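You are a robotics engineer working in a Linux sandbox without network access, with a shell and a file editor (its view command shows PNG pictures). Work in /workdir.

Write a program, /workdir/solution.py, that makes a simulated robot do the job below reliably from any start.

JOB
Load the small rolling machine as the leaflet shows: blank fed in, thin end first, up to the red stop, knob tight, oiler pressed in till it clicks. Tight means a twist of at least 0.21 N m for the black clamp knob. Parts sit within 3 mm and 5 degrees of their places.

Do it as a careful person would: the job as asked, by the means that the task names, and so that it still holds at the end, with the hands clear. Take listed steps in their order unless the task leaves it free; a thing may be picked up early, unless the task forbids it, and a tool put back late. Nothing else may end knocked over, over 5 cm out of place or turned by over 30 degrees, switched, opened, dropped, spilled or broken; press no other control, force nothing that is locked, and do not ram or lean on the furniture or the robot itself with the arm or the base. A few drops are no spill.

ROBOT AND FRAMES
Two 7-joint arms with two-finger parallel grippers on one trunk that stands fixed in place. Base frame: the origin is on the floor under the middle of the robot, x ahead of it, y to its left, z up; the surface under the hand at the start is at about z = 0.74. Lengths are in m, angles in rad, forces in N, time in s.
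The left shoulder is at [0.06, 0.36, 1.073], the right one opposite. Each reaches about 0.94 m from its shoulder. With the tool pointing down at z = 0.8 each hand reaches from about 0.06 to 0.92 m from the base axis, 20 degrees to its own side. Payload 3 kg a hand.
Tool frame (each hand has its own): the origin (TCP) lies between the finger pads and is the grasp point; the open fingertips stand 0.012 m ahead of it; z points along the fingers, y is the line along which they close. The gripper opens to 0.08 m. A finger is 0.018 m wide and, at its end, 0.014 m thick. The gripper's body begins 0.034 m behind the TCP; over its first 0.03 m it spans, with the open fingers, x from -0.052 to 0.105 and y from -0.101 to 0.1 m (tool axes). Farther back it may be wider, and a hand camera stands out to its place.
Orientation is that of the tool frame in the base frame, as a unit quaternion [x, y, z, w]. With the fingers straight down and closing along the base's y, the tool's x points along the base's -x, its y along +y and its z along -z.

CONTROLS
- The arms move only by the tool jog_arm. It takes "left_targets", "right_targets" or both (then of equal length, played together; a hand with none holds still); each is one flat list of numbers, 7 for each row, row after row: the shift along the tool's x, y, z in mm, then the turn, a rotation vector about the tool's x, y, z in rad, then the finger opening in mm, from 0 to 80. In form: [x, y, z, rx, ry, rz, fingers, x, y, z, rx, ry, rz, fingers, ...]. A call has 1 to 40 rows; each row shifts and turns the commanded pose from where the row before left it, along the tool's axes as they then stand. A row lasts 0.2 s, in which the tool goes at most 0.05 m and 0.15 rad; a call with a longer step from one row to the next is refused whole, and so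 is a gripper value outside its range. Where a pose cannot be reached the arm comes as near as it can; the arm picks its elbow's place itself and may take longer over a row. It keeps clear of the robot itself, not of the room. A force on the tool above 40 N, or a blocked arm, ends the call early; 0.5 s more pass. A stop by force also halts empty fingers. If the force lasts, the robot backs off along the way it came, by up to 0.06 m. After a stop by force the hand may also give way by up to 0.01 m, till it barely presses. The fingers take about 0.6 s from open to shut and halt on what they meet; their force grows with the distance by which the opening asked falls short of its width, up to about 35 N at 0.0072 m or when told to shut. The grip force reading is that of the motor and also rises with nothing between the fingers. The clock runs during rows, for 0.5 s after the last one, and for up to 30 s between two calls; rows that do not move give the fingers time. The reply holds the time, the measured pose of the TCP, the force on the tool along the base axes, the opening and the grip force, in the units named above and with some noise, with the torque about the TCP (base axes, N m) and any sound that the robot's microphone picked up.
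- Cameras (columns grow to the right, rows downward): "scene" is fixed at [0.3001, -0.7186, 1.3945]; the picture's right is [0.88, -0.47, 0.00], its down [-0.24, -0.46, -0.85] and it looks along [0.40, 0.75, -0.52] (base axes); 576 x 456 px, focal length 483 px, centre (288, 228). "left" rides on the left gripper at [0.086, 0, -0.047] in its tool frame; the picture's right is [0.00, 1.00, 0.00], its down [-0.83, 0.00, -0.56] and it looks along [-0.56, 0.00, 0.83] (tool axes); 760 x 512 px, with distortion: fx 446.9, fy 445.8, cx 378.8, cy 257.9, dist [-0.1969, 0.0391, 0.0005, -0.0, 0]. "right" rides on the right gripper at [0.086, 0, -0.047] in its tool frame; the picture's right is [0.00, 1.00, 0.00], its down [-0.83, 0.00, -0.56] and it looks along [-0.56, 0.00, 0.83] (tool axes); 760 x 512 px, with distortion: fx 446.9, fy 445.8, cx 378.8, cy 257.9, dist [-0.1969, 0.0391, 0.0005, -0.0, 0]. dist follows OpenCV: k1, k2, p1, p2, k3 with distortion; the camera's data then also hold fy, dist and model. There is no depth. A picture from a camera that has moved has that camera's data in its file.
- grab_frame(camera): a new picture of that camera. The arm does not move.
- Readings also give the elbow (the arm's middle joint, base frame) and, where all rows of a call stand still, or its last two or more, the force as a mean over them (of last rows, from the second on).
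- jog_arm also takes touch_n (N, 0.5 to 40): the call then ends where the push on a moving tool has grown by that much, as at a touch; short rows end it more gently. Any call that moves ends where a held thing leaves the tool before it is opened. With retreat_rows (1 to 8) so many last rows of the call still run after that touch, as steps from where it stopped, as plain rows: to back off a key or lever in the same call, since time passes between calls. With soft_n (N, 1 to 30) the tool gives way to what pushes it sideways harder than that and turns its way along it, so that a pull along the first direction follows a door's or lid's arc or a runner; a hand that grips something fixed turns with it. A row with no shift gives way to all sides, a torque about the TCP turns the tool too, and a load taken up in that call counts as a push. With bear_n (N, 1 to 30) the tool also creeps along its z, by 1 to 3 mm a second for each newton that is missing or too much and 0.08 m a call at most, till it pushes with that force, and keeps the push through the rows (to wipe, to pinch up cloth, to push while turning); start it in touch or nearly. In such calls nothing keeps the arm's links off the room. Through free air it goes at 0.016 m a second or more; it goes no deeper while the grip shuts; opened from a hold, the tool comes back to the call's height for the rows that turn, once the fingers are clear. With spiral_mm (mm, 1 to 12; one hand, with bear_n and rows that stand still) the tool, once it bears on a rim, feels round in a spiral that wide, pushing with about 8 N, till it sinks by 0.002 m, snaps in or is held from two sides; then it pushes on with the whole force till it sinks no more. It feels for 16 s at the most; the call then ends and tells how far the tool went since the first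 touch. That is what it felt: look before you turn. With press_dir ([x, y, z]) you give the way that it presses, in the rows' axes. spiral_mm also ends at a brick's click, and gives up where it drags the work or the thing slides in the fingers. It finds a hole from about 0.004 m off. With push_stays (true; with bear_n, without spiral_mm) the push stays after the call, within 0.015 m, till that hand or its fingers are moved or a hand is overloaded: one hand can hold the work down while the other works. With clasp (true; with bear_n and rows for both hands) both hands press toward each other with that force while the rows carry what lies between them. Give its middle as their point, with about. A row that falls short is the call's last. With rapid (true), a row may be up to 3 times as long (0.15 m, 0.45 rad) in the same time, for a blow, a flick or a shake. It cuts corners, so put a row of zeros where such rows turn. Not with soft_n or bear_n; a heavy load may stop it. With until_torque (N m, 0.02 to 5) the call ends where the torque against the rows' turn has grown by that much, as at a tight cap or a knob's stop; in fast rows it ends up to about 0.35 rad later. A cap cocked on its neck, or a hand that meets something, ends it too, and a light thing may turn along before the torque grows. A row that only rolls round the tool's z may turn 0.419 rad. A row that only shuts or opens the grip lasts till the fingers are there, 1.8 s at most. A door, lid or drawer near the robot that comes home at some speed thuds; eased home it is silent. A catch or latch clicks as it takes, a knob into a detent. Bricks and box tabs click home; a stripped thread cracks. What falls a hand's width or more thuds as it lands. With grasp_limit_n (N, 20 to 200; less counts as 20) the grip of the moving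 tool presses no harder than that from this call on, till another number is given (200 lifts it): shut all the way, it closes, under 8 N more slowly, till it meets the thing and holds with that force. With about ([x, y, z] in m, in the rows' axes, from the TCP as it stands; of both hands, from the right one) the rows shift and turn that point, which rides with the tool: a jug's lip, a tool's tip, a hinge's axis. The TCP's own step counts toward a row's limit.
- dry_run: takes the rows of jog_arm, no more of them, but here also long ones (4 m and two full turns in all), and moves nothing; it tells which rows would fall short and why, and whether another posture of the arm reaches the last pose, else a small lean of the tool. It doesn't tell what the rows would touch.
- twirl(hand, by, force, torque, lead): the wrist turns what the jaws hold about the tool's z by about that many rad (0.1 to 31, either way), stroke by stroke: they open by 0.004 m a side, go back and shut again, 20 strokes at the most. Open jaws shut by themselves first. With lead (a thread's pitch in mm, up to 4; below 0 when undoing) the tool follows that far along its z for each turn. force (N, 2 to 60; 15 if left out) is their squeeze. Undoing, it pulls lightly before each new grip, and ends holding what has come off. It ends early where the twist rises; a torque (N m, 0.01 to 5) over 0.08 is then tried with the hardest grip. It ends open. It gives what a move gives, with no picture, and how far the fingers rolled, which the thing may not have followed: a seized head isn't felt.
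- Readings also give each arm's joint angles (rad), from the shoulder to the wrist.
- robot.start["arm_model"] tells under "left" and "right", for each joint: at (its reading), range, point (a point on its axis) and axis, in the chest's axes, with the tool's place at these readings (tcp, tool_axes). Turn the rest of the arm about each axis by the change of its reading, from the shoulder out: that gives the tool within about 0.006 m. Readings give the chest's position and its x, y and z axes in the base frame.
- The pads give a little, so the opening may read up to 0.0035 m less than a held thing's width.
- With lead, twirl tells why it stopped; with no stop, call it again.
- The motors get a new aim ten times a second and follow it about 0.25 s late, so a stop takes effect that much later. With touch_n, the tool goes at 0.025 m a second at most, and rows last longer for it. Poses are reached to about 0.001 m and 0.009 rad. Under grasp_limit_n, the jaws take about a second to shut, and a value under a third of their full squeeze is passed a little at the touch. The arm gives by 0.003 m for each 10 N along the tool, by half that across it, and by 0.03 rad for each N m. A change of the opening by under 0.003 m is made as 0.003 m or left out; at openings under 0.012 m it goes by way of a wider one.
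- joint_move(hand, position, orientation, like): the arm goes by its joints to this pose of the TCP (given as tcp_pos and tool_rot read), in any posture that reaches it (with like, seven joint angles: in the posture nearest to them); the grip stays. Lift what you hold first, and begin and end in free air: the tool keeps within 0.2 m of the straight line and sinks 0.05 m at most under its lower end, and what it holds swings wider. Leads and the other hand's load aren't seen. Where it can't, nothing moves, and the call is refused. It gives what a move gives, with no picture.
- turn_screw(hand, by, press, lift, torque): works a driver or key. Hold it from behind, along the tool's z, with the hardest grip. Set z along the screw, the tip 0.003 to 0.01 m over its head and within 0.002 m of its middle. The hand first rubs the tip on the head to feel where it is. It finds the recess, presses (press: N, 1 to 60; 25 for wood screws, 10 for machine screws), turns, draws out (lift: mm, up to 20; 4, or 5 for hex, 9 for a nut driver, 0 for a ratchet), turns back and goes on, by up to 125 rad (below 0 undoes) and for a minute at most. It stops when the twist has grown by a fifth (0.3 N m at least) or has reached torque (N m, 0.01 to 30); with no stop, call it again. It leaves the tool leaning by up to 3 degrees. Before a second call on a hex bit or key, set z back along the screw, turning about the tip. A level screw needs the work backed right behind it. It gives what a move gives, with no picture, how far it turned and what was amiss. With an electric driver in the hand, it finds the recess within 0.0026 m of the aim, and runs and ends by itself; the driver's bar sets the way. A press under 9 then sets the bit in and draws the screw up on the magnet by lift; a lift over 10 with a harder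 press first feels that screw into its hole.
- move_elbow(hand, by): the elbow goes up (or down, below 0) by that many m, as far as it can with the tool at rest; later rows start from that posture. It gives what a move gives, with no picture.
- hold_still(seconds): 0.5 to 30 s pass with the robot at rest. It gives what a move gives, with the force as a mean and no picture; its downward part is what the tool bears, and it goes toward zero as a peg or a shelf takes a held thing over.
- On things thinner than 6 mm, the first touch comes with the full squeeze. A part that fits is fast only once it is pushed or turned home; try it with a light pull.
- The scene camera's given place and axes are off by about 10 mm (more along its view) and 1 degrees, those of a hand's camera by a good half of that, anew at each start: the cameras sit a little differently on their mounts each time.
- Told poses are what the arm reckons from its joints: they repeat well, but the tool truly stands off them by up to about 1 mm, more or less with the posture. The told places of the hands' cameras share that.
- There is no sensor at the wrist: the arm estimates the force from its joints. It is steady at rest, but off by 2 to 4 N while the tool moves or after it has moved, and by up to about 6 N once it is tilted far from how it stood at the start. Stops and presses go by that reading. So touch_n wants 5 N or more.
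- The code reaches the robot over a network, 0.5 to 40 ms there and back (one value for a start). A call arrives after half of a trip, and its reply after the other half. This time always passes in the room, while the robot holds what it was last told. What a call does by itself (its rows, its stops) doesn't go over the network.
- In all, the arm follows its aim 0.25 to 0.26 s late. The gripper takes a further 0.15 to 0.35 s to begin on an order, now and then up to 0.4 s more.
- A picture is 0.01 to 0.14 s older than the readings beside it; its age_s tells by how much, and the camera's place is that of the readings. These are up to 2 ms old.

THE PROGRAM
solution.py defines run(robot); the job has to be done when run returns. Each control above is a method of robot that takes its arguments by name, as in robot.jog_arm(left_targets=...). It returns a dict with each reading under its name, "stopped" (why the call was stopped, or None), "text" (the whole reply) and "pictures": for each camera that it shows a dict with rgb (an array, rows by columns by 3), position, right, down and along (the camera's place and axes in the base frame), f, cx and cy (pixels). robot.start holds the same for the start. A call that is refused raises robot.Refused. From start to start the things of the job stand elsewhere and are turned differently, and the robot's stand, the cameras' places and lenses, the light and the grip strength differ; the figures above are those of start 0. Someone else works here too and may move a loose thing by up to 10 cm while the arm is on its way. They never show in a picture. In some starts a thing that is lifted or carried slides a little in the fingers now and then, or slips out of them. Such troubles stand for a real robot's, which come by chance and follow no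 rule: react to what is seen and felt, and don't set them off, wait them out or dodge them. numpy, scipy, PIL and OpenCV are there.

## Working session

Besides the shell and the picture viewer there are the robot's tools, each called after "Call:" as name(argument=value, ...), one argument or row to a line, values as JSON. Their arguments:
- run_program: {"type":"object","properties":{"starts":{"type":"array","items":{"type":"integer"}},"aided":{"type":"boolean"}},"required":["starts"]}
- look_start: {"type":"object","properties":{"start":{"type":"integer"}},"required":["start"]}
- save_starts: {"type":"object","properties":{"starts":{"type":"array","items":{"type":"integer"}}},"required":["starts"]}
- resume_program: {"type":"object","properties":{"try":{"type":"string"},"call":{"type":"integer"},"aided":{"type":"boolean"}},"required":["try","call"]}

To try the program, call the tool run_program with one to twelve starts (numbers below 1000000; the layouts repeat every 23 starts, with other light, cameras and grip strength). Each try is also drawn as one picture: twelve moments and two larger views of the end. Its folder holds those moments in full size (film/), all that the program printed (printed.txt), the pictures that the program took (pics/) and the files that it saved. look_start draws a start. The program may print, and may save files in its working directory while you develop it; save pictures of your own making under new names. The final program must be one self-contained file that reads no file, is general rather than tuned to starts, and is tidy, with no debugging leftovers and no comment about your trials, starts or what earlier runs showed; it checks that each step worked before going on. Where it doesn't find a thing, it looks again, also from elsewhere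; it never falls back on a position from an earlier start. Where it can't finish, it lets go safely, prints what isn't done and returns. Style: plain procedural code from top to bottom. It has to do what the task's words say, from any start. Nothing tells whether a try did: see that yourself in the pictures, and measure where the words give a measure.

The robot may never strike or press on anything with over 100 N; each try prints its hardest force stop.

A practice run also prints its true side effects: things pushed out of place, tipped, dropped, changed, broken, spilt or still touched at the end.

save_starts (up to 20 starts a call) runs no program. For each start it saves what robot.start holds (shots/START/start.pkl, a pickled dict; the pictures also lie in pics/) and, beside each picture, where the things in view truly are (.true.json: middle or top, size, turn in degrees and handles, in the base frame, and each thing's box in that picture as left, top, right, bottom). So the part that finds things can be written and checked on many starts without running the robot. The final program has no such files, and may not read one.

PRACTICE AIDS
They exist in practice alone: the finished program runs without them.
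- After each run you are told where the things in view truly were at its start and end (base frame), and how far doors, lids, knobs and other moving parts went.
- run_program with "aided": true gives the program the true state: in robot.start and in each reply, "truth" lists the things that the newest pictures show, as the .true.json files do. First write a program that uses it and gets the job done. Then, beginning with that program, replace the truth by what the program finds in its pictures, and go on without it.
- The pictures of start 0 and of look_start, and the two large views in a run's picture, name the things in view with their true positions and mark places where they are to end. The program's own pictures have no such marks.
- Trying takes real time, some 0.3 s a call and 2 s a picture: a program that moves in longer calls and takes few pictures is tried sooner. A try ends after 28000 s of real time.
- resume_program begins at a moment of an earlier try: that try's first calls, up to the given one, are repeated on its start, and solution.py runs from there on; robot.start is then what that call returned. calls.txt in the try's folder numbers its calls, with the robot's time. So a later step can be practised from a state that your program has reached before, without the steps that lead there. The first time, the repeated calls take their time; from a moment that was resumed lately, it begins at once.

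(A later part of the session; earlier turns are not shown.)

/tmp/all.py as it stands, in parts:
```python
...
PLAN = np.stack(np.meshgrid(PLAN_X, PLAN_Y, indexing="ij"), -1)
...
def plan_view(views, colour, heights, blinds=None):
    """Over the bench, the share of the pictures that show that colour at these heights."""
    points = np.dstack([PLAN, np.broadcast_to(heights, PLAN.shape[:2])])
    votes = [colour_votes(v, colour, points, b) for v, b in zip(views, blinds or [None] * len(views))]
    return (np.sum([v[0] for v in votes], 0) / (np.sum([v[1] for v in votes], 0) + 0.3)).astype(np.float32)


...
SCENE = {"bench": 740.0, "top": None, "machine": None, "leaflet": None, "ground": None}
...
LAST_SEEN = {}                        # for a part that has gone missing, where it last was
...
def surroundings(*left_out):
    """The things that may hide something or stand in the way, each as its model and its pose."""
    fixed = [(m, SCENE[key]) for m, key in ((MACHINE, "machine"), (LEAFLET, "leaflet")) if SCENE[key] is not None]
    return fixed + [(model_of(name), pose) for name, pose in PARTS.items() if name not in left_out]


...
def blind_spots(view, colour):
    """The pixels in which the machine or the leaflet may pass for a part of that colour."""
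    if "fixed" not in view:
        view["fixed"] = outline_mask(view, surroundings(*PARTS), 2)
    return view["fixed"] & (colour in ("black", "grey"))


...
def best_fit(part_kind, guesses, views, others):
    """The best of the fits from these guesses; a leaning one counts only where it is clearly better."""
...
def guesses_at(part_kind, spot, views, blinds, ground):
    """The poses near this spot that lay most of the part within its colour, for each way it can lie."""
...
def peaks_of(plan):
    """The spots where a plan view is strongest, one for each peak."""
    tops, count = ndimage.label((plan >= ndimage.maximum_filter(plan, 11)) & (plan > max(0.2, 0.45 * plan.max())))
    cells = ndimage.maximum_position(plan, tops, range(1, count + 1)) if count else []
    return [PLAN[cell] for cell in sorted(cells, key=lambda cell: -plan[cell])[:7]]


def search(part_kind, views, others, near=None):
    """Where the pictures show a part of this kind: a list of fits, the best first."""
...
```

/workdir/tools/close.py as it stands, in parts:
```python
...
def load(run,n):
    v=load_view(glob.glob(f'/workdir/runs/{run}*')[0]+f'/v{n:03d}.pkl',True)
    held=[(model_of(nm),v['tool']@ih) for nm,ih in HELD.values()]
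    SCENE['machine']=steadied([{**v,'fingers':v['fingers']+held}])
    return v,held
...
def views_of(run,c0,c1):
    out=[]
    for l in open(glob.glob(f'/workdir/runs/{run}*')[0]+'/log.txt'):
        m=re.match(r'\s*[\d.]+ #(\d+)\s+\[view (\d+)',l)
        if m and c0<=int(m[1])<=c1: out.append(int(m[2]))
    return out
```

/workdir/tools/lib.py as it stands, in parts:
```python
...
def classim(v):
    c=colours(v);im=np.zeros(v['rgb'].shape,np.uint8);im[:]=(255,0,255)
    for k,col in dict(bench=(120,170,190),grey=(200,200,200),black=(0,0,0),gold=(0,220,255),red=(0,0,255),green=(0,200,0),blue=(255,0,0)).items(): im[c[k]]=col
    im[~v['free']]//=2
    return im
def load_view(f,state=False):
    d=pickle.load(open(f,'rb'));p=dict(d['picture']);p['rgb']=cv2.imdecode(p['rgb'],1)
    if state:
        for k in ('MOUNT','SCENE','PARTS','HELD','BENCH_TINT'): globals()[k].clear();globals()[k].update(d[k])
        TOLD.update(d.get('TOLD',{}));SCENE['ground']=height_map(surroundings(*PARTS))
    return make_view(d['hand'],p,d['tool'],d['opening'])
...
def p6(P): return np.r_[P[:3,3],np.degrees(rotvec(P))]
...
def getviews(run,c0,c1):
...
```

```bash
cd /workdir && tools/lg 063_start115 "===== guard" 170 | head -90
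```

```text
 843.1 #436 ===== guard call 436
 843.1 #436 chain 1 1
 843.1 #436 plan guard via None guard None direct inf detour 10.6
 852.0 #437 UNWIND [1.93 0.9 -2.37 2.63 0.61 1.3 -0.85]
 864.7 #442 again guard 0.56 [786.24 -327.26 740.81 0. -0.01 -39.13] [0.85 0.03]
 868.6 #445 down None [-0.05 -0.59 0.21 0.32 0.14 0.11] [-2.5 -1.6 0.3]
 870.5 #446 grip 23.599999999999998 24 27.1 [-2.3 -1.8 0.1]
 870.5 #447 in hand guard False 0.70 [-0.25 -0.12 -0.06 -0.14 0.04 -0.02]
 873.6 #450 in hand guard True 0.93 [0.01 0.01 -0.01 -0.03 -0.02 -0.05]
 877.0 #452 in hand guard True 0.82 [0.11 -0.01 -0.06 -0.06 0.02 -0.1]
 877.0 #452 machine [0.24 0.67 0.05] [-0. 0. 0.02]
 877.0 #452 off [23.48 0.21]
 880.4 #456 in hand guard True 0.86 [-0.07 -0.02 0.04 0.02 0.01 0.05]
 880.4 #456 machine [0.08 0.58 0.4] [-0.01 0. 0.02]
 880.4 #456 off [1.19 0.21]
 888.1 #462 again guard 0.59 [609.52 -278.87 740.43 0.02 -0.19 90.05] [0.38 0.14]
 888.1 #462 plan guard via None guard left direct 6.5 detour inf
 900.9 #465 again guard 0.68 [608.79 -279.72 740.77 0.01 -0.18 89.99] [1.15 0.06]
 905.0 #468 down None [-0.45 0.76 -0.09 0.05 0.3 -0.] [-0.4 -0.5 -1.6]
 906.3 #469 grip 23.599999999999998 24 27.3 [-0.2 -0.8 -1.6]
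 906.3 #470 in hand guard False 0.81 [-0.16 0.12 0.16 -0.12 0.06 -0.14]
 909.4 #473 in hand guard True 0.95 [0.02 0.01 -0.01 0.02 -0.01 0.04]
 911.7 #474 ~ jog_arm stopped in row 6 (left hand): the held thing left the tool; the commanded pose is now the measured one []
 911.7 #474 TROUBLE the guard has slipped out of the fingers
 911.7 #474 ===== guard call 474
 932.5 #483 find guard 0.03 -1 [784.7 194.33 756.07 0.01 -0. -0.29]
 978.7 #504 find guard 0.01 -11 [784.94 193.7 758.14 0.04 -0.06 -0.03]
 978.7 #504 TROUBLE the guard is not to be seen
 978.7 #504 ===== guard call 504
1004.0 #513 find guard 0.02 -2 [784.14 195.25 756.65 -0. 0.02 -1.02]
1049.0 #534 find guard 0.01 -8 [784.24 193.19 758.93 -0.02 0.07 -0.18]
1049.0 #534 TROUBLE the guard is not to be seen
1049.0 #534 ===== guard call 534
1073.8 #543 find guard 0.03 -1 [784.83 194.16 756.16 0.01 -0. -0.15]
1119.5 #564 find guard 0.01 -5 [784.95 196.19 752.9 -0.06 0.19 0.23]
1119.5 #564 TROUBLE the guard is not to be seen
1119.5 #564 ===== guard call 564
1141.8 #573 find guard 0.03 0 [782.87 197.72 757.09 -0.03 -0.01 0.66]
1187.9 #594 find guard 0.01 -8 [786.18 192.8 756.74 0.05 0.09 -0.64]
1187.9 #594 TROUBLE the guard is not to be seen
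1187.9 #594 ===== guard call 594
1208.6 #603 find guard 0.02 -2 [784.67 194.71 756.5 0.01 0. -1.06]
1254.0 #624 find guard 0.01 -9 [784.69 193.61 756.88 -0.05 0.05 0.06]
1254.0 #624 TROUBLE the guard is not to be seen
1254.0 #624 ===== guard call 624
1274.7 #633 find guard 0.03 -2 [784.95 194.34 756.76 -0. -0. -1.87]
1315.6 #654 find guard 0.01 -11 [785.14 193.94 758.25 0.11 0. 0.53]
1315.6 #654 TROUBLE the guard is not to be seen
1315.6 #654 ===== guard call 654
1337.0 #663 find guard 0.03 -1 [785.07 193.99 756.22 -0.01 0.01 0.92]
1377.3 #684 find guard 0.01 -7 [784.35 193.56 758.09 0.06 0. 0.21]
1377.3 #684 TROUBLE the guard is not to be seen
1377.3 #684 ===== guard call 684
1399.1 #693 find guard 0.03 -1 [785. 194.35 756.04 0.02 0. 0.37]
1445.5 #714 find guard 0.01 -6 [784.82 195.81 752.88 -0.04 0.2 0.46]
1445.5 #714 TROUBLE the guard is not to be seen
1445.5 #714 ===== guard call 714
1466.2 #723 find guard 0.03 -1 [784.92 193.79 755.76 0.02 -0.01 0.69]
1508.4 #744 find guard 0.01 -8 [785.27 193.04 756.86 0.05 0.13 -1.01]
1508.4 #744 TROUBLE the guard is not to be seen
1508.4 #744 ===== guard call 744
1529.5 #753 find guard 0.03 -2 [784.99 194.12 756.22 0. -0.01 -0.89]
1569.4 #774 find guard 0.01 -6 [785.48 193.59 756.47 0.03 -0.06 0.32]
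1569.4 #774 TROUBLE the guard is not to be seen
1569.4 #774 ===== guard call 774
1590.1 #783 find guard 0.03 -2 [785.1 193.92 756.55 -0. -0.01 -0.14]
1636.2 #804 find guard 0.01 -9 [785.25 194.28 756.85 0.01 -0.02 0.42]
1636.2 #804 TROUBLE the guard is not to be seen
1636.2 #804 ===== guard call 804
1658.8 #813 find guard 0.03 -1 [785.04 193.73 756.38 0. -0.01 0.68]
1700.7 #834 find guard 0.01 -7 [784.17 194.23 758.81 -0.15 -0.03 0.36]
1700.7 #834 TROUBLE the guard is not to be seen
1700.7 #834 ===== guard call 834
1722.5 #843 find guard 0.03 -1 [785.02 194.09 756.31 0. 0.01 0.92]
1765.0 #864 find guard 0.01 -5 [785.03 195.15 752.42 -0.04 0.22 0.19]
1765.0 #864 TROUBLE the guard is not to be seen
1765.0 #864 ===== guard call 864
1786.6 #873 find guard 0.03 -2 [784.82 193.94 756.33 0.01 -0.02 -0.34]
1834.7 #894 find guard 0.01 -8 [786.22 192.9 756.46 0.02 0.09 -0.52]
1834.7 #894 TROUBLE the guard is not to be seen
```

View /workdir/runs/063_start115/film.png

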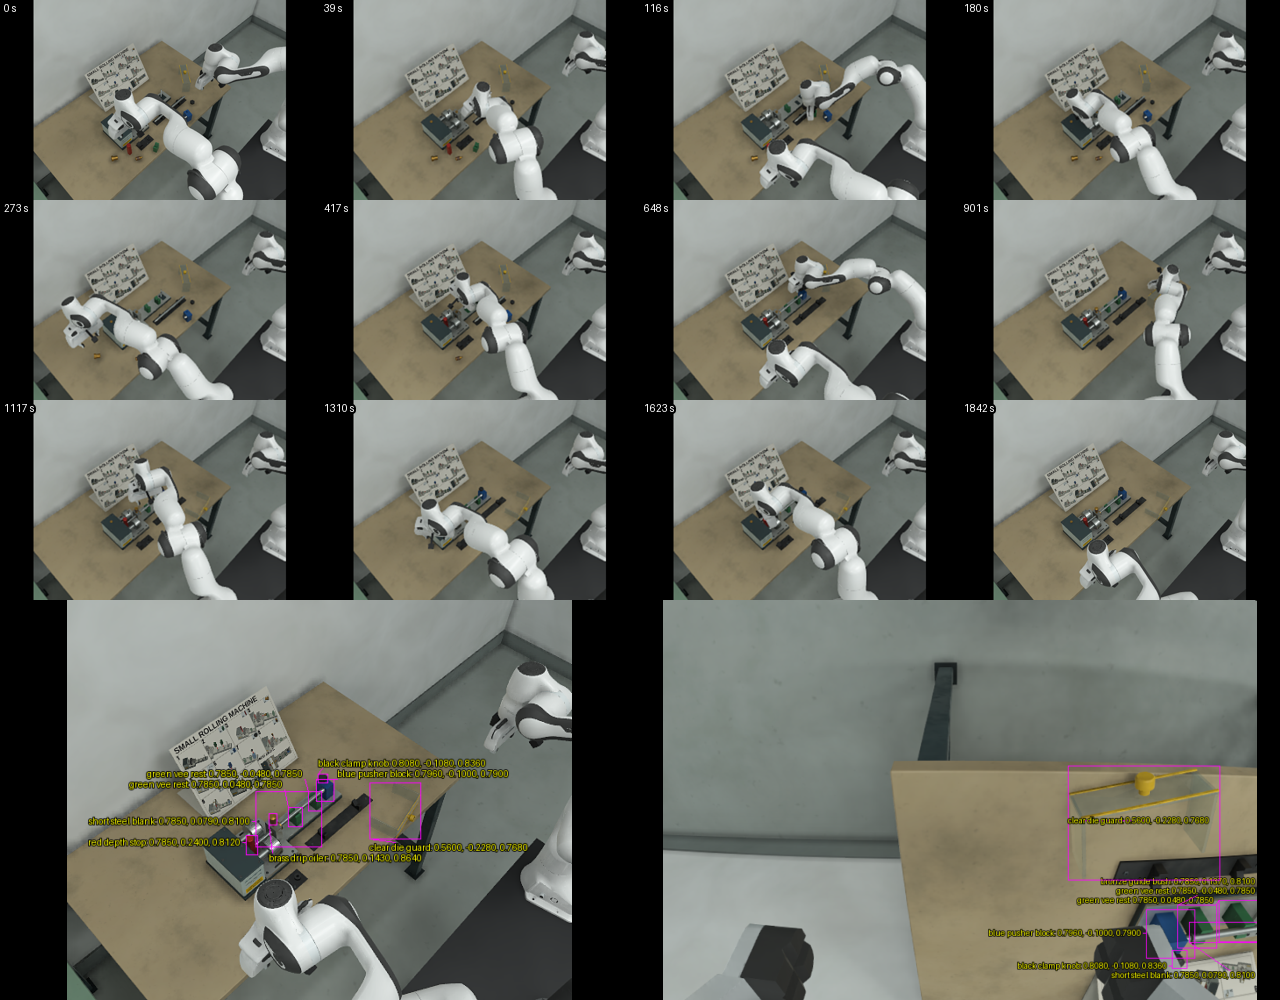

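```bash
cd /workdir && cat tools/lib.py tools/close.py; sed -n 255,294p src/30_see.py; sed -n 1,16p src/60_find.py
```

```text
import sys,pickle,glob,json,time,os
def log(*a): pass
exec(compile(''.join(open(f).read() for f in sorted(glob.glob('/workdir/src/*.py'))),'/tmp/all.py','exec'))
open('/tmp/all.py','w').write(''.join(open(f).read() for f in sorted(glob.glob('/workdir/src/*.py'))))
sys.path.insert(0,'/workdir/tools')
from mont import mont
np.set_printoptions(suppress=True,precision=2,linewidth=190)
def truth(s):
    T={}
    for c in ['scene','left','right']:
        for t in json.load(open(f'/workdir/shots/{s%23}/pics/000_{c}.true.json'))['things']: T[(t['name'],tuple(t['centre']))]=t
    return list(T.values())
def start_views(s):
    d=pickle.load(open(f'/workdir/shots/{s}/start.pkl','rb'))
    return [make_view(h,d['pictures'][h],frame(np.array(d[h+'_tcp_pos'])*1000,Rotation.from_quat(d[h+'_tool_rot']).as_matrix()),80) for h in('left','right')]
def overlay(v,things,z=1,box=None):
    im=cv2.resize(v['rgb'].clip(0,255).astype(np.uint8)[:,:,::-1],None,fx=z,fy=z,interpolation=cv2.INTER_CUBIC)
    for k,(m,p) in enumerate(things):
        _,_,px,n=seen_edges(m,p,v,things[:k]+things[k+1:])
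        for a in px: cv2.circle(im,tuple(np.round(((a+0.5)*z-0.5)*16).astype(int)),10,(255,0,255),-1,cv2.LINE_AA,4)
    if box is not None: im=im[max(0,box[1]*z):box[3]*z,max(0,box[0]*z):box[2]*z]
    return im
def classim(v):
    c=colours(v);im=np.zeros(v['rgb'].shape,np.uint8);im[:]=(255,0,255)
    for k,col in dict(bench=(120,170,190),grey=(200,200,200),black=(0,0,0),gold=(0,220,255),red=(0,0,255),green=(0,200,0),blue=(255,0,0)).items(): im[c[k]]=col
    im[~v['free']]//=2
    return im
def load_view(f,state=False):
    d=pickle.load(open(f,'rb'));p=dict(d['picture']);p['rgb']=cv2.imdecode(p['rgb'],1)
    if state:
        for k in ('MOUNT','SCENE','PARTS','HELD','BENCH_TINT'): globals()[k].clear();globals()[k].update(d[k])
        TOLD.update(d.get('TOLD',{}));SCENE['ground']=height_map(surroundings(*PARTS))
    return make_view(d['hand'],p,d['tool'],d['opening'])
SHOULDER.update(left=np.array([60,360,1073.]),right=np.array([60,-360,1073.]))
class Fake:
    "kinematic stand-in for offline path tests"
    class Refused(Exception): pass
    def __init__(s,n):
        s.start=pickle.load(open(f'/workdir/shots/{n}/start.pkl','rb'));s.r=dict(s.start);s.rows=0;s.log=[]
    def jog_arm(s,**k):
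        for h in('left','right'):
            if h+'_targets' not in k: continue
            P=frame(np.array(s.r[h+'_tcp_pos'])*1000,Rotation.from_quat(s.r[h+'_tool_rot']).as_matrix())
            for r in np.reshape(k[h+'_targets'],(-1,7)):
                assert np.linalg.norm(r[:3])<=50 and np.linalg.norm(r[3:6])<=0.15,r
                P=nudged(P,r[:6]);s.rows+=1;a=posture(h,P[None]);s.log.append((a['reach'][0],abs(a['roll'][0]),a['bend'][0]))
            s.r[h+'_tcp_pos']=P[:3,3]/1000;s.r[h+'_tool_rot']=Rotation.from_matrix(P[:3,:3]).as_quat();s.r[h+'_grip_width']=r[6]/1000
        return dict(s.r)
    def grab_frame(s,camera): return s.start
MXY={0:(785,150),1:(835,0),2:(785,200),3:(785,-200),4:(835,150),5:(785,200),6:(785,0),7:(785,100),8:(785,150),9:(835,150),10:(785,150),11:(785,100),12:(785,150),13:(835,150),14:(785,50),15:(785,50),16:(835,0),17:(785,50),18:(835,100),19:(785,100),20:(835,0),21:(835,50),22:(785,100)}
SURV={int(d.split('start')[1]):d for d in sorted(glob.glob('/workdir/runs/00[789]_start*')+glob.glob('/workdir/runs/010_start*'))}
def reset():
    for h in MOUNT: MOUNT[h]=np.eye(4)
    TOLD.clear();BENCH_TINT.clear();PARTS.clear();HELD.clear();SCENE.update(bench=740.,machine=None,leaflet=None)
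def load_survey(s):
    reset();vs=[load_view(f'{SURV[s]}/v{i:03d}.pkl') for i in range(12)]
    return vs
def p6(P): return np.r_[P[:3,3],np.degrees(rotvec(P))]
KIND={'green vee rest':'rest','red depth stop':'stop','bronze guide bush':'bush','short steel blank':'blank','blue pusher block':'pusher','clear die guard':'guard','black clamp knob':'knob','brass drip oiler':'oiler'}
def true_pose(t):
    k=KIND[t['name']];y=t['yaw']
    if k in('rest','pusher','guard'): R=turn(EZ,y+90)
    elif k in('stop','knob'): R=turn(EZ,y+(30 if k=='knob' else 0))
    elif k=='bush': R=turn(EZ,y-90)@turn(EX,90+t['tilt'])
    elif k=='blank': R=turn(EZ,y-90)@turn(EX,90)
    else: R=turn(EZ,(y if t['centre'][2]<0.755 else -90)-90)@turn(EX,90)
    return shift(*(np.array(t['centre'])*1000-carry(R,MODELS[k]['middle'])))@R
def true_parts(s):
    P={}
    for t in truth(s):
        if t['name'] in KIND:
            k=KIND[t['name']]
            P[('front rest' if 'front rest' not in P else 'rear rest') if k=='rest' else k]=true_pose(t)
    return P
def perr(k,A,B):
    d=carry(A,MODELS[k]['middle'])-carry(B,MODELS[k]['middle'])
    a=angle_between(A[:3,2],B[:3,2]) if SECTORS[k]==36 else min(miss(A@turn(EZ,360/SECTORS[k]*i),B)[1] for i in range(SECTORS[k]))
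    return d,a
def calibrated(s):
    vs=load_survey(s)
    for h in MOUNT: find_mount(h,vs[:2])
    for v in vs[:2]: colours(v)
    SCENE['machine']=calibrate(spot_machine(vs[2:],740.)[1],vs[2:],[]);SCENE['bench']=SCENE['machine'][2,3];SCENE['ground']=height_map(surroundings(*PARTS))
    return vs[2:]
def true_scene(s):
    reset();SCENE['machine']=shift(*MXY[s%23],740);PARTS.update(true_parts(s))
    L={0:(1088,42,-89),1:(1052,-205,-91),3:(1029,-472,-91),5:(1089,4,-95),7:(1115,-67,-89),8:(1026,-52,-85),13:(1024,12,-99),14:(1058,-151,-88),15:(980,-283,-94),21:(1091,-197,-72),22:(1055,-82,-95)}
    for t in truth(s):
        if t['name']=='leaflet': L[s]=(t['centre'][0]*1000,t['centre'][1]*1000,t['yaw'])
    x,y,a=L.get(s,(MXY[s][0]+240,MXY[s][1]-190,-90))
    SCENE['leaflet']=shift(x,y,740)@turn(EZ,a+90)@shift(-95,0,0)
    m=PLAN-MXY[s];SCENE['top']=(m[...,0]>-265)&(m[...,0]<300)&(m[...,1]>-560)&(m[...,1]<400);SCENE['ground']=height_map(surroundings(*PARTS))
def lean(T): return angle_between(T[:3,2],-EZ)

def load_state(f):
    d=pickle.load(open(f,'rb'))
    for k in ('TOLD','MOUNT','SCENE','PARTS','HELD','BENCH_TINT','JAWS','AIM','LAST_SEEN'):
        if k in d: globals()[k].clear();globals()[k].update(d[k])
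    DONE[:]=d.get('DONE',[]);SCENE['ground']=height_map(surroundings(*PARTS))
def mark_(*a): pass
def getviews(run,c0,c1):
    import re
    d=glob.glob(f'/workdir/runs/{run}*')[0];ns=[]
    for l in open(d+'/log.txt'):
        m=re.match(r'\s*[\d.]+ #(\d+)\s+\[view (\d+)',l)
        if m and c0<=int(m[1])<=c1: ns.append(int(m[2]))
    views=[load_view(d+f'/v{n:03d}.pkl',True) for n in ns]
    DONE[:]=pickle.load(open(d+f'/v{ns[-1]:03d}.pkl','rb'))['DONE']
    for view in views: view["off"] = inv(camera(view)) @ SCENE["machine"] @ inv(steadied([view])) @ camera(view)
    return views
def rehearse(n,k=5,quiet=False):
    out=''
    for _ in range(k):
        t=time.time()
        try:
            m,p,fin=next_move(n)
            if p is None:
                q=plan_nudge(m);PARTS[m]=frame(q['shift'])@PARTS[m];out+=' %s(%s,%s,%.1f)'%(q['act'].__name__,m,q['shift'].round(),q['cost'])
            else:
                T=p['start']@inv(p['in_hand']);PARTS[m]=p['end']
                out+=' %s(%s %s %.1f lean %.0f>%.0f tilt %.0f)'%(fin.__name__,m,p['hand'][0],p['cost'],lean(T),lean(p['end']@inv(p['in_hand'])),angle_between(p['end'][:3,2],EZ))
            out+=' %.0fs'%(time.time()-t)
            if fin is put_in: break
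        except Trouble as e: out+=' !!%s'%e;break
    return out
def bearings(d,parts=True):
    "replays get_bearings on a stored run"
    global survey,free_hands
    reset();LAST_SEEN.clear();DONE[:]=[]
    vs=[load_view(f'{d}/v{i:03d}.pkl') for i in range(12)]
    survey=lambda *a:vs[2:]
    free_hands=lambda:None
    views=vs[:2]
    order0=SEARCH_ORDER
    if not parts: globals()['SEARCH_ORDER']=()
    try: get_bearings(views)
    finally: globals()['SEARCH_ORDER']=order0
    return views,vs[:2]
exec(open('/workdir/tools/lib.py').read())
def draw(v,pts,z,box,im=None,col=(255,0,255)):
    if im is None: im=cv2.resize((v['rgb'].clip(0,255)/255)**0.7*255,None,fx=z,fy=z,interpolation=cv2.INTER_CUBIC).clip(0,255).astype(np.uint8)[:,:,::-1].copy()
    for a in project(v,pts)[0]: cv2.circle(im,tuple(np.round(((a+0.5)*z-0.5)*16).astype(int)),26,col,-1,cv2.LINE_AA,4)
    return im
def crop(im,z,box): return im[max(0,box[1]*z):box[3]*z,max(0,box[0]*z):box[2]*z]
def load(run,n):
    v=load_view(glob.glob(f'/workdir/runs/{run}*')[0]+f'/v{n:03d}.pkl',True)
    held=[(model_of(nm),v['tool']@ih) for nm,ih in HELD.values()]
    SCENE['machine']=steadied([{**v,'fingers':v['fingers']+held}])
    return v,held
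def around(v,pts,m=12):
    p=project(v,pts)[0];return [int(x) for x in (*np.maximum(p.min(0)-m,0),*np.minimum(p.max(0)+m,(760,512)))]
def tile(ims,h=520):
    cv2.imwrite('/tmp/o.png',np.hstack([cv2.resize(i,None,fx=h/i.shape[0],fy=h/i.shape[0],interpolation=cv2.INTER_AREA) for i in ims]))
def show(v,model,pose,z=6,m=12,others=None):
    _,pts,_,_=seen_edges(model,pose,v,[] if others is None else others)
    return crop(draw(v,pts,z,None),z,around(v,carry(pose,model['corners']),m))
import re
def views_of(run,c0,c1):
    out=[]
    for l in open(glob.glob(f'/workdir/runs/{run}*')[0]+'/log.txt'):
        m=re.match(r'\s*[\d.]+ #(\d+)\s+\[view (\d+)',l)
        if m and c0<=int(m[1])<=c1: out.append(int(m[2]))
    return out
    counts &= view["free"][row, column] if blind is None else (view["free"] & ~blind)[row, column]
    return shown[row, column] & counts, counts


def plan_view(views, colour, heights, blinds=None):
    """Over the bench, the share of the pictures that show that colour at these heights."""
    points = np.dstack([PLAN, np.broadcast_to(heights, PLAN.shape[:2])])
    votes = [colour_votes(v, colour, points, b) for v, b in zip(views, blinds or [None] * len(views))]
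    return (np.sum([v[0] for v in votes], 0) / (np.sum([v[1] for v in votes], 0) + 0.3)).astype(np.float32)


def best_overlay(patches, yaws, z):
    """Where a pattern of rectangles, each on its plan view and with its weight, fits best: the score and the pose."""
    size = int(max(np.abs(box).max() for _, box, _ in patches) * 1.2 / CELL) + 2
    x, y = np.meshgrid(*[np.arange(-size, size + 1) * CELL] * 2, indexing="ij")
    best = -np.inf, None
    for yaw in yaws:
        c, s = np.cos(np.radians(yaw)), np.sin(np.radians(yaw))
        u, v = c * x + s * y, c * y - s * x
        score = 0
        for plan, (x0, x1, y0, y1), weight in patches:
            kernel = ((u >= x0) & (u <= x1) & (v >= y0) & (v <= y1)).astype(np.float32)
            score = score + cv2.filter2D(plan, -1, kernel * weight / kernel.sum(), borderType=cv2.BORDER_CONSTANT)
        if score.max() > best[0]:
            best = score.max(), shift(*PLAN[np.unravel_index(score.argmax(), score.shape)], z) @ turn(EZ, yaw)
    return best


def spot_machine(views, bench_z):
    """The machine by its pattern: a bright rail with dark pockets, the dark lid and the black rack beside it."""
    grey, black = (plan_view(views, c, bench_z + RAIL_Z) for c in ("grey", "black"))
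    low_bench, low_black = (plan_view(views, c, bench_z + 2) for c in ("bench", "black"))
    lid = plan_view(views, "black", bench_z + 123)
    return best_overlay([(grey, (-30, 44, -180, -120), 0.2), (grey, (-92, -60, -20, 10), 0.1),
                         *[(black, (-18, 18, y - 10, y + 10), 0.1) for y in (*REST_YS, STUD[1])],
                         (lid, (-88, 88, 120, 205), 0.15), (low_black, (-120, -80, -365, -75), 0.1),
                         (low_black, (-178, -132, 20, 125), 0.1), (low_bench, (-30, 44, -335, -315), 0.05)],
                        range(-12, 13, 3), bench_z)



# ---------------------------------------------------------------- finding the parts

VOXEL = 3.0
ROUGH = [(3, 8), (3, 4), (3, 0), (2, 0)]
PAINTED = {k: skin([MODELS[k]["solids"][i] for i in solids], 7.0) for k, (_, solids) in PAINT.items()}
BODY_MIDDLE = {"pusher": (0, 0, 34), "oiler": (0, 0, 30)}
SKINS = {k: skin(model["solids"], 5.0) for k, model in MODELS.items()}


def stance(part_kind, axis, degrees):
    """The part as it lies on a level top, with its middle over the origin."""
    pose = turn(axis, degrees)
    middle = carry(pose, MODELS[part_kind]["middle"])
    return shift(-middle[0], -middle[1], -carry(pose, MODELS[part_kind]["corners"])[:, 2].min()) @ pose
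```

```bash
cd /workdir && cat > /tmp/g1.py <<'E'
exec(open('/workdir/tools/close.py').read())
vs=getviews('063_start115',475,483)
print(len(vs),LAST_SEEN)
d=pickle.load(open(glob.glob('runs/063_start115/s474.pkl')[0],'rb'));LAST_SEEN.update(d['LAST_SEEN']);print(LAST_SEEN)
ims=[np.vstack([v['rgb'].clip(0,255).astype(np.uint8)[:,:,::-1],classim(v)]) for v in vs]
cv2.imwrite('/tmp/o.png',cv2.resize(np.hstack(ims),None,fx=0.6,fy=0.6,interpolation=cv2.INTER_AREA))
print(PLAN[SCENE['top']].min(0),PLAN[SCENE['top']].max(0))
t=time.time()
for f in search('guard',vs,surroundings(),LAST_SEEN['guard']): print(f['merit'],f['evidence'],p6(f['pose']))
print(time.time()-t)
E
python /tmp/g1.py
```

```text
4 {}
{'front rest': array([545.43, 207.23, 769.35]), 'rear rest': array([640.74, -55.88, 769.29]), 'stop': array([642.1 , 339.89, 796.9 ]), 'bush': array([855.65, 501.36, 756.22]), 'blank': array([685.32, -70.06, 766.62]), 'pusher': array([560.7 , -95.34, 774.31]), 'knob': array([ 617.26, -226.02,  752.46]), 'oiler': array([655.83, 443.54, 752.32]), 'guard': array([ 662.9, -133.9,  898.7])}
[ 528. -532.] [1072.  640.]
0.0 -0.0 [ 425.11 -315.66  791.37   86.04   56.57   91.73]
6.9512999057769775
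```

View /tmp/o.png

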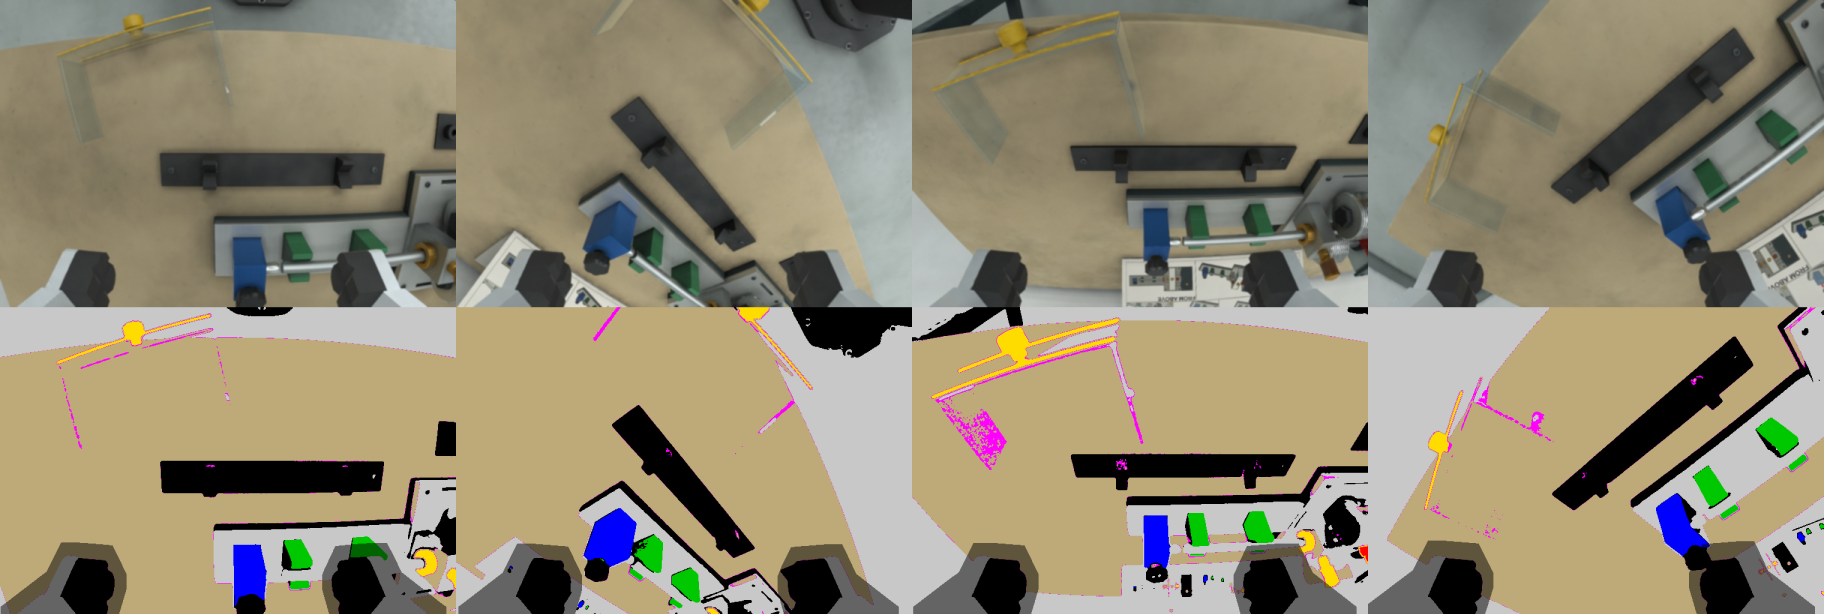

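```bash
cd /workdir && cat > /tmp/g2.py <<'E'
exec(open('/workdir/tools/close.py').read())
for c0,c1 in ((484,504),(514,534),(544,564)):
    ns=views_of('063_start115',c0,c1)
    vs=[load_view(f'runs/063_start115/v{n:03d}.pkl',True) for n in ns]
    if c0==484:
        ims=[v['rgb'].clip(0,255).astype(np.uint8)[:,:,::-1] for v in vs]
        cv2.imwrite('/tmp/o.png',cv2.resize(np.vstack([np.hstack(ims[:5]),np.hstack(ims[5:])]),None,fx=0.5,fy=0.5,interpolation=cv2.INTER_AREA))
    blinds=[blind_spots(v,'gold') for v in vs]
    plan = ndimage.gaussian_filter(np.max([plan_view(vs,'gold',740+z,blinds) for z in (118,28)], 0), 2.0)
    plan *= ndimage.binary_dilation(SCENE["top"], iterations=6)
    print([(p,plan[tuple(((p-PLAN[0,0])/4).astype(int))].round(2)) for p in peaks_of(plan)])
    print(plan[(np.linalg.norm(PLAN-(520,-250),axis=-1)<40)].max())
    ground = cv2.erode(SCENE["ground"], np.ones((7, 7)))
    for spot in peaks_of(plan):
        g=guesses_at('guard',spot,vs,blinds,ground)
        print(spot,[p6(x) for x in g])
        if g: f=best_fit('guard',g,vs,surroundings());print('   ',f['merit'],f['evidence'],p6(f['pose']))
E
python /tmp/g2.py
```

```text
[(array([788., 144.]), np.float32(0.71)), (array([ 508., -244.]), np.float32(0.7)), (array([840., 312.]), np.float32(0.46)), (array([532., -36.]), np.float32(0.34)), (array([700., 328.]), np.float32(0.33))]
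0.7012999
[788. 144.] [array([773.  , 141.  , 768.51,   0.  ,   0.  ,  76.  ]), array([779.  , 141.  , 768.51,   0.  ,   0.  ,   8.  ])]
    0.045386634476125176 -98.7798882495574 [775.5  137.5  765.85  -0.    -0.    75.82]
[ 508. -244.] []
[840. 312.] []
[532. -36.] []
[700. 328.] []
[(array([788., 140.]), np.float32(0.71)), (array([ 508., -240.]), np.float32(0.69)), (array([840., 312.]), np.float32(0.4)), (array([700., 316.]), np.float32(0.33))]
0.6868634
[788. 140.] [array([776. , 146. , 768.5,   0. ,   0. ,  80. ]), array([782.  , 146.  , 768.51,   0.  ,   0.  , 164.  ])]
    0.05369849196143312 -87.5836631556069 [781.18 146.15 768.15  -0.     0.   163.72]
[ 508. -240.] []
[840. 312.] []
[700. 316.] []
[(array([ 508., -240.]), np.float32(0.72)), (array([788., 144.]), np.float32(0.71))]
0.7151124
[ 508. -240.] []
[788. 144.] [array([776. , 144. , 768.5,   0. ,   0. ,  80. ]), array([779.  , 144.  , 768.51,   0.  ,   0.  , 168.  ])]
    0.06155572394056646 -62.945559844910925 [778.53 142.88 769.51   0.    -0.   168.41]
```

View /tmp/o.png

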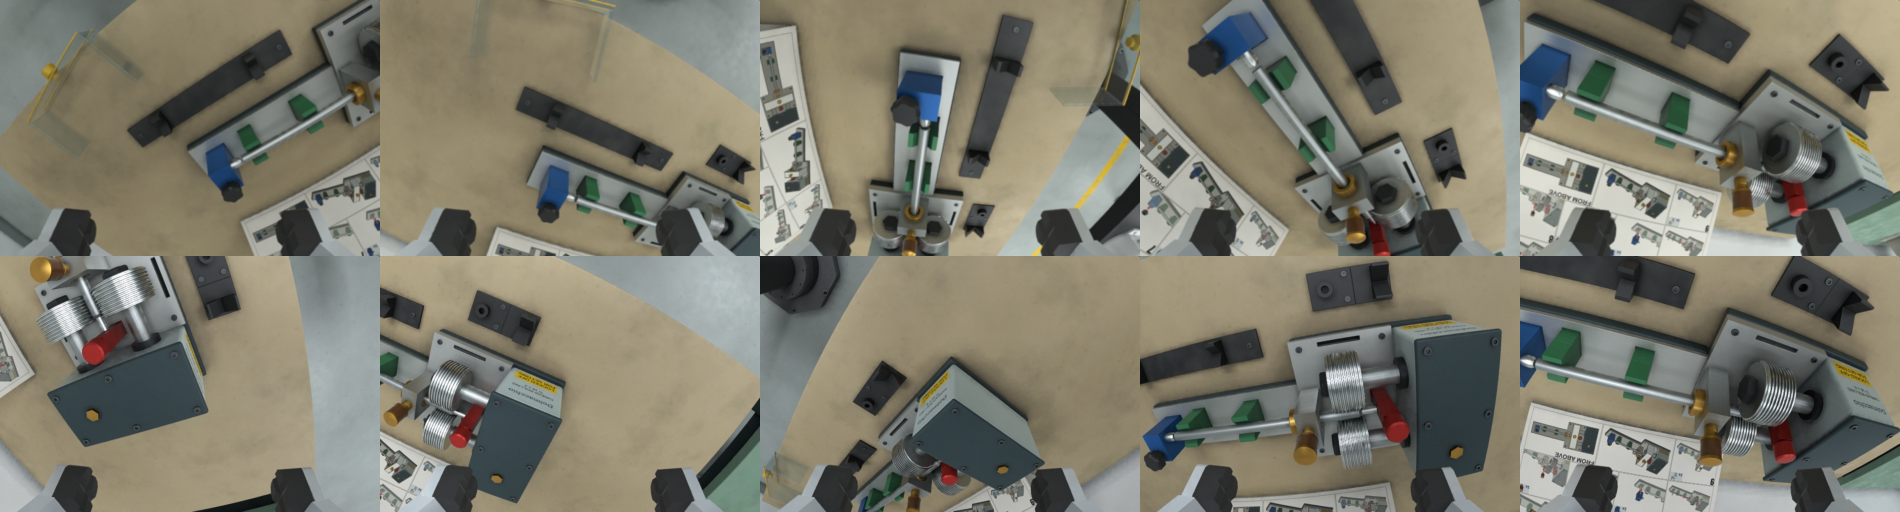

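```bash
cd /workdir && cp -r src /tmp/src_bak11 && cat src/70_plan.py
```

```text
# ---------------------------------------------------------------- choosing a grasp

MOST_LEAN = 66.0
EXTRA_MOVE = 8.0                      # the cost of each further move by way of the bench
SPREADS = (8, 14, 24)                 # by how much the jaws may be opened beyond a part's width


def grasp_set(part_kind, pinches):
    """Grasps as tool poses in the part's frame, from (point, line of closing, width, cost, how far back the TCP may lie)."""
    poses, widths, costs = [], [], []
    for point, closing, span, cost, depths in pinches:
        hand = np.vstack([HAND_SKIN[HAND_SKIN[:, 2] > -110], finger_points(span + 5)])[::2]
        for pitch, flip, depth in product(range(0, 360, 10), (0, 180), depths):
            pose = upright(frame(point), EY, closing) @ turn(EY, pitch) @ turn(EZ, flip) @ shift(0, 0, -depth)
            if depth_in(MODELS[part_kind], carry(pose, hand)).max() < -1.5:
                poses.append(pose), widths.append(span), costs.append(cost + 0.1 * depth)
    return {"poses": np.array(poses), "widths": np.array(widths), "costs": np.array(costs)}


def heading(degrees):
    return turn(EZ, degrees)[:3, 0]


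GRASPS = {part_kind: grasp_set(part_kind, pinches) for part_kind, pinches in {
    "rest": [((0, 0, 36), EY, 24, 0.0, (0,)), ((0, 0, 46), EX, 40, 0.1, (0, 6)), ((0, 0, 30), EX, 40, 0.6, (0,)),
             ((12, 0, 51), EY, 24, 1.0, (0, 4, 7)), ((0, 0, 12), EX, 40, 1.0, (3, 7)), ((0, 0, 12), EY, 24, 1.0, (0,))],
    "stop": [((0, 0, 100.5), heading(yaw), 26, 0.0, (0, 7)) for yaw in range(0, 90, 15)]
            + [((0, 0, z), EX, 19.6, 1.0, (4, 8)) for z in (14, 44, 72)],
    "bush": [((0, 0, -6), EY, 34, 0.0, (0, 4, 10)), ((0, 0, -10.5), EY, 34, 0.6, (0, 5)), ((0, 0, 17), EY, 26, 0.5, (0, 6)),
             ((0, 0, 7), EZ, 38, 1.0, (0, 4, 8))],
    "blank": [((0, 0, z), EY, 14, abs((z + 5) / 21) ** 3, (3, 6, 8)) for z in (-54, -42, -30, -15, 3, 21, 32, 44, 56)],
    "pusher": [((0, 0, 56), EX, 50, 0.0, (0, 5)), ((12, 0, 56), EY, 36, 0.3, (0, 5)), ((0, 0, 36), EX, 50, 1.0, (0,)),
               ((0, 0, 12), EX, 50, 1.0, (0,)), ((12, 0, 30), EY, 36, 1.0, (0,)), ((0, 0, 12), EY, 36, 1.0, (0,))],
    "knob": [((0, 0, 17), heading(yaw), 33, 0.0, (0, 3, 6)) for yaw in (0, 15, 30, 45)]
            + [((0, 0, 12), heading(yaw), 33, 1.5, (7,)) for yaw in (0, 30)] + [((0, 0, 12), EZ, 24, 1.5, (3, 7))],
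    "oiler": [((0, 0, 30), EY, 24, 0.0, (0, 3, 6, 8)), ((0, 0, 23), EY, 24, 1.5, (3, 6)), ((0, 0, 37), EY, 24, 1.0, (3, 6)),
              ((0, 0, 23), EZ, 46, 1.0, (2, 6))],
    "guard": [((0, 0, 119), heading(yaw), 24, 0.0, (0,)) for yaw in range(0, 180, 15)],
}.items()}
DRAGS = grasp_set("blank", [((0, 0, z), EY, 14, 0.0, (3, 7, 10)) for z in range(-138, 121, 16)])    # too far out to lift it by


def twins(part_kind, pose):
    """All poses in which the part looks just as it does in this one."""
    if SECTORS[part_kind] == 36 and abs(pose[2, 2]) < 0.9:
        across = unit(np.cross(EZ, pose[:3, 2]))
        pose = frame(pose[:3, 3], np.c_[across, np.cross(pose[:3, 2], across), pose[:3, 2]])
    return np.array([pose @ turn(EZ, 360 * k / SECTORS[part_kind]) for k in range(SECTORS[part_kind])])


def ease(hand, tools):
    """The cost of each tool pose by its lean and by the arm's limits, there and lifted from there."""
    lean = np.degrees(np.arccos((-tools[:, 2, 2]).clip(-1, 1)))
    lifted = tools.copy()
    lifted[:, 2, 3] = np.maximum(tools[:, 2, 3] + 60, SCENE["bench"] + 230)
    cost = np.maximum(strain(hand, tools), strain(hand, lifted)) + (lean / 35) ** 2 + 6 * tools[:, 2, 1] ** 2
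    return np.where(lean < MOST_LEAN, cost, np.inf)


def above_bench(tools):
    lowest = (tools[..., 2, :3] @ HAND["corners"].T).min(-1) - 3
    return np.minimum(lowest, (tools[..., 2, :3] @ FINGER["corners"].T).min(-1) - 1) + tools[..., 2, 3] > SCENE["bench"]


def room_for(hand, tools, widths, obstacles):
    """The cost of each tool pose by how near it comes to things, and the opening that keeps it clearest."""
    def fingers(spread):
        return carry_all(tools[able], finger_points(0) + (widths[able] + spread).clip(max=80)[:, None, None] * sides)

    body, sides = gap_of(obstacles, body_points(hand, tools), 0.7), np.sign(finger_points(2)[:, 1:2]) * EY / 2
    able = body >= 3
    shut = fingers(1)
    able[able] = (shut[..., 2] > height_at(SCENE["ground"], shut)).all(1)
    gaps = np.zeros((len(SPREADS), len(tools)))
    gaps[:, able] = [gap_of(obstacles, fingers(spread), 0).clip(max=8) for spread in SPREADS]
    with np.errstate(divide="ignore"):
        return 12 / body + 5 / gaps.max(0), (widths + np.array(SPREADS)[gaps.argmax(0)]).clip(max=80)


def hand_fits(hand, tool, opening):
    """Whether the hand can stand at this pose with its jaws so far open."""
    points = np.vstack([body_points(hand, tool[None])[0], carry(tool, finger_points(opening))])
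    return np.isfinite(strain(hand, tool[None], 0.3)[0]) and (points[:, 2] > height_at(height_map(surroundings()), points)).all()


def out_of_sight(tools, point, heights):
    """For each tool pose, whether something stands between its camera and this point."""
    eyes = carry_all(tools, CAMERA_IN_TOOL[None, :3, 3])
    sight = eyes + (point - eyes) * np.linspace(0, 0.85, 16)[:, None]
    return (height_at(heights, sight) > sight[..., 2]).any(1)


def options(name, poses, obstacles, sweeps=(), watched=None, grasps=None):
    """For each hand and grasp of a part at any of these poses: the least cost, with its tool pose and opening.

    Sweeps are further poses of the hand, each as a change in the base frame, one in the tool's, and the obstacles there;
    watched is a point that the camera should see, with the heights of what may hide it."""
    grasps = grasps or GRASPS[kind(name)]
    tools = np.vstack([twins(kind(name), pose) for pose in poses])[:, None] @ grasps["poses"]
    choices = {}
    for hand in JAWS:
        cost = np.where(above_bench(tools), ease(hand, tools.reshape(-1, 4, 4)).reshape(tools.shape[:2]), np.inf)
        if watched is not None:
            cost += 2 * out_of_sight(tools.reshape(-1, 4, 4), *watched).reshape(cost.shape)
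        cost[cost > np.sort(cost, 0)[:max(10, len(tools) // 3)][-1]] = np.inf
        opening = np.zeros(cost.shape)
        twin, grasp = np.nonzero(np.isfinite(cost))
        for first in range(0, len(twin), 100):
            some = twin[first:first + 100], grasp[first:first + 100]
            tight, opening[some] = room_for(hand, tools[some], grasps["widths"][some[1]], obstacles)
            for change, own_change, beside in sweeps:
                there = change @ tools[some] @ own_change
                tight = np.maximum(tight, room_for(hand, there, grasps["widths"][some[1]], beside)[0] + 0.3 * ease(hand, there))
            cost[some] += tight
        best = cost.argmin(0), np.arange(cost.shape[1])
        choices[hand] = {**grasps, "cost": cost[best] + grasps["costs"] / 2, "tool": tools[best], "opening": opening[best], "back": 0}
    return choices


def options_at(name, pose):
    return options(name, [pose], obstacle_map(surroundings(name) + [(model_of(name), pose)]))


def least(choices):
    return min(choice["cost"].min() for choice in choices.values())


def start_options(name, left_out=()):
    """The grasps of a part from above; failing those, the ones reached along the fingers, or else a little askew."""
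    pose, middle, same = PARTS[name], middle_of(name), np.eye(4)
    with_part = obstacle_map(surroundings(name, *left_out) + [(model_of(name), pose)])
    choices = options(name, [pose], with_part)
    if np.isfinite(least(choices)):
        return choices
    without = obstacle_map(surroundings(name, *left_out))
    choices = options(name, [pose], without, [(same, shift(0, 0, -15), without), (same, shift(0, 0, -32), with_part)])
    if np.isfinite(least(choices)) or name in ("blank", "guard"):
        return {hand: {**choice, "cost": choice["cost"] + 3, "back": 32} for hand, choice in choices.items()}
    if abs(pose[2, 2]) < 0.35:
        pose = upright(frame(middle, pose[:3, :3]), EZ, unit(pose[:3, 2] * (1, 1, 0))) @ frame(-model_of(name)["middle"])
    choices = options(name, spun(pose, middle, (-18, -9, 0, 9, 18)), with_part)
    return {hand: {**choice, "cost": choice["cost"] + 4} for hand, choice in choices.items()}


def best_move(name, starts, ends):
    """The hand and the grasp that serve best at both ends of a move."""
    costs = {hand: starts[hand]["cost"] + ends[hand]["cost"] for hand in JAWS}
    hand = min(costs, key=lambda h: costs[h].min())
    k = costs[hand].argmin()
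    in_hand = inv(starts[hand]["poses"][k])
    start = starts[hand]["tool"][k] @ in_hand
    return {"name": name, "hand": hand, "cost": costs[hand][k], "in_hand": in_hand, "width": starts[hand]["widths"][k],
            "start": start, "opening": starts[hand]["opening"][k], "back": starts[hand]["back"],
            "askew": apart(name, PARTS[name], start)[1] > 4,
            "end": ends[hand]["tool"][k] @ in_hand, "release": ends[hand]["opening"][k]}


def free_spots(name, near, count):
    """Places on the bench, well apart, each with a cost by its room and how far it is from the edges, the robot and near."""
    heights = height_map(surroundings(name))
    taken = (height_at(heights, PLAN) > SCENE["bench"] + 1) | ~SCENE["top"]
    for other in set(PARTS) - {name}:
        taken |= np.linalg.norm(PLAN - middle_of(other)[:2], axis=-1) < 15
    taken |= (np.abs(PLAN - carry(SCENE["machine"], (0, -200, 0))[:2]) < (60, 200)).all(-1)    # the lane of the feed
    room = ndimage.distance_transform_edt(~taken) * CELL
    needed = {"blank": 16, "guard": 55}.get(name, 35)
    away = np.min([np.linalg.norm(PLAN - SHOULDER[hand][:2], axis=-1) for hand in JAWS], 0)
    inland = ndimage.distance_transform_edt(SCENE["top"]) * CELL
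    cost = ((90 - room).clip(0) + 0.6 * (130 - inland).clip(0) + 0.15 * (away - 620).clip(0)
            + 0.08 * np.linalg.norm(PLAN - near[:2], axis=-1)) / 25
    cost, spots = np.where(room > needed, cost - cost[room > needed].min(initial=99), np.inf), []
    while len(spots) < count and np.isfinite(cost.min()):
        spots.append((PLAN[np.unravel_index(cost.argmin(), cost.shape)], cost.min()))
        cost[np.linalg.norm(PLAN - spots[-1][0], axis=-1) < 90] = np.inf
    return spots


def set_down_poses(name, near, spared=()):
    """Poses in which the part could be put down on the bench, clear of all and well clear of the spared, and their costs."""
    heights = widened(height_map(surroundings(name)), 12) + widened(height_map([(model_of(n), PARTS[n]) for n in spared]), 55)
    poses, costs = [], []
    for spot, cost in free_spots(name, near, 9 if name in ("blank", "guard") else 6):
        for lie in PUT_DOWN[kind(name)]:
            for yaw in range(0, 360 // SECTORS[kind(name)] if lie[1] % 180 == 0 else 360, 30):
                pose = shift(*spot, SCENE["bench"]) @ turn(EZ, yaw) @ stance(kind(name), *lie)
                points = carry(pose, SKINS[kind(name)])
                if height_at(heights, points).max() < SCENE["bench"] + 1 and over_bench(points).all():
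                    poses.append(pose), costs.append(cost)
    return poses, np.array(costs)


def rough_costs(name, pose):
    """For each hand and grasp, the least cost of a part at this pose on an empty bench."""
    poses = twins(kind(name), pose)
    tools = poses[::3 if len(poses) > 6 else 1, None] @ GRASPS[kind(name)]["poses"]
    costs = np.full((2, *tools.shape[:2]), np.inf)
    able = above_bench(tools) & (tools[..., 2, 2] < 0)
    costs[:, able] = [ease(hand, tools[able]) for hand in JAWS]
    return costs.min(1) + GRASPS[kind(name)]["costs"] / 2


def cheapest_chain(first, between, last, spot_costs):
    """The cheapest way from start to goal over one to three set-down poses, given each one's costs by hand and grasp."""
    onward = [last]
    for _ in range(3):
        to_goal = spot_costs + (between + onward[-1]).min(1)
        onward.append(np.minimum(last, EXTRA_MOVE + (between + to_goal[:, None]).min(0)))
    chain, here, total = [], first, None
    for after in onward[2::-1]:
        costs = (between + here).min(1) + spot_costs + (between + after).min(1)
        if chain and (here + last).min() <= EXTRA_MOVE + costs.min():
            break
        total = costs.min() if total is None else total
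        chain.append(costs.argmin())
        here = between[chain[-1]]
    return total, chain


def by_way_of_bench(name, starts, ends, spared):
    """The best first move to a place on the bench from where the goal can be reached, in one more move or several."""
    def both(choices):
        return np.concatenate([choices[hand]["cost"] for hand in JAWS])

    poses, spot_costs = set_down_poses(name, middle_of(name), spared)
    between, checked = np.array([rough_costs(name, pose).ravel() + 2.2 for pose in poses]), {}
    while poses and len(checked) < 60:
        total, chain = cheapest_chain(both(starts), between, both(ends), spot_costs)
        unchecked = [k for k in chain if k not in checked]
        if np.isinf(total):
            break
        if not unchecked:
            log("   chain", len(chain), len(checked))
            return {**best_move(name, starts, checked[chain[0]]), "cost": total}
        checked[unchecked[0]] = options_at(name, poses[unchecked[0]])
        between[unchecked[0]] = both(checked[unchecked[0]])
    return {"cost": np.inf}
```

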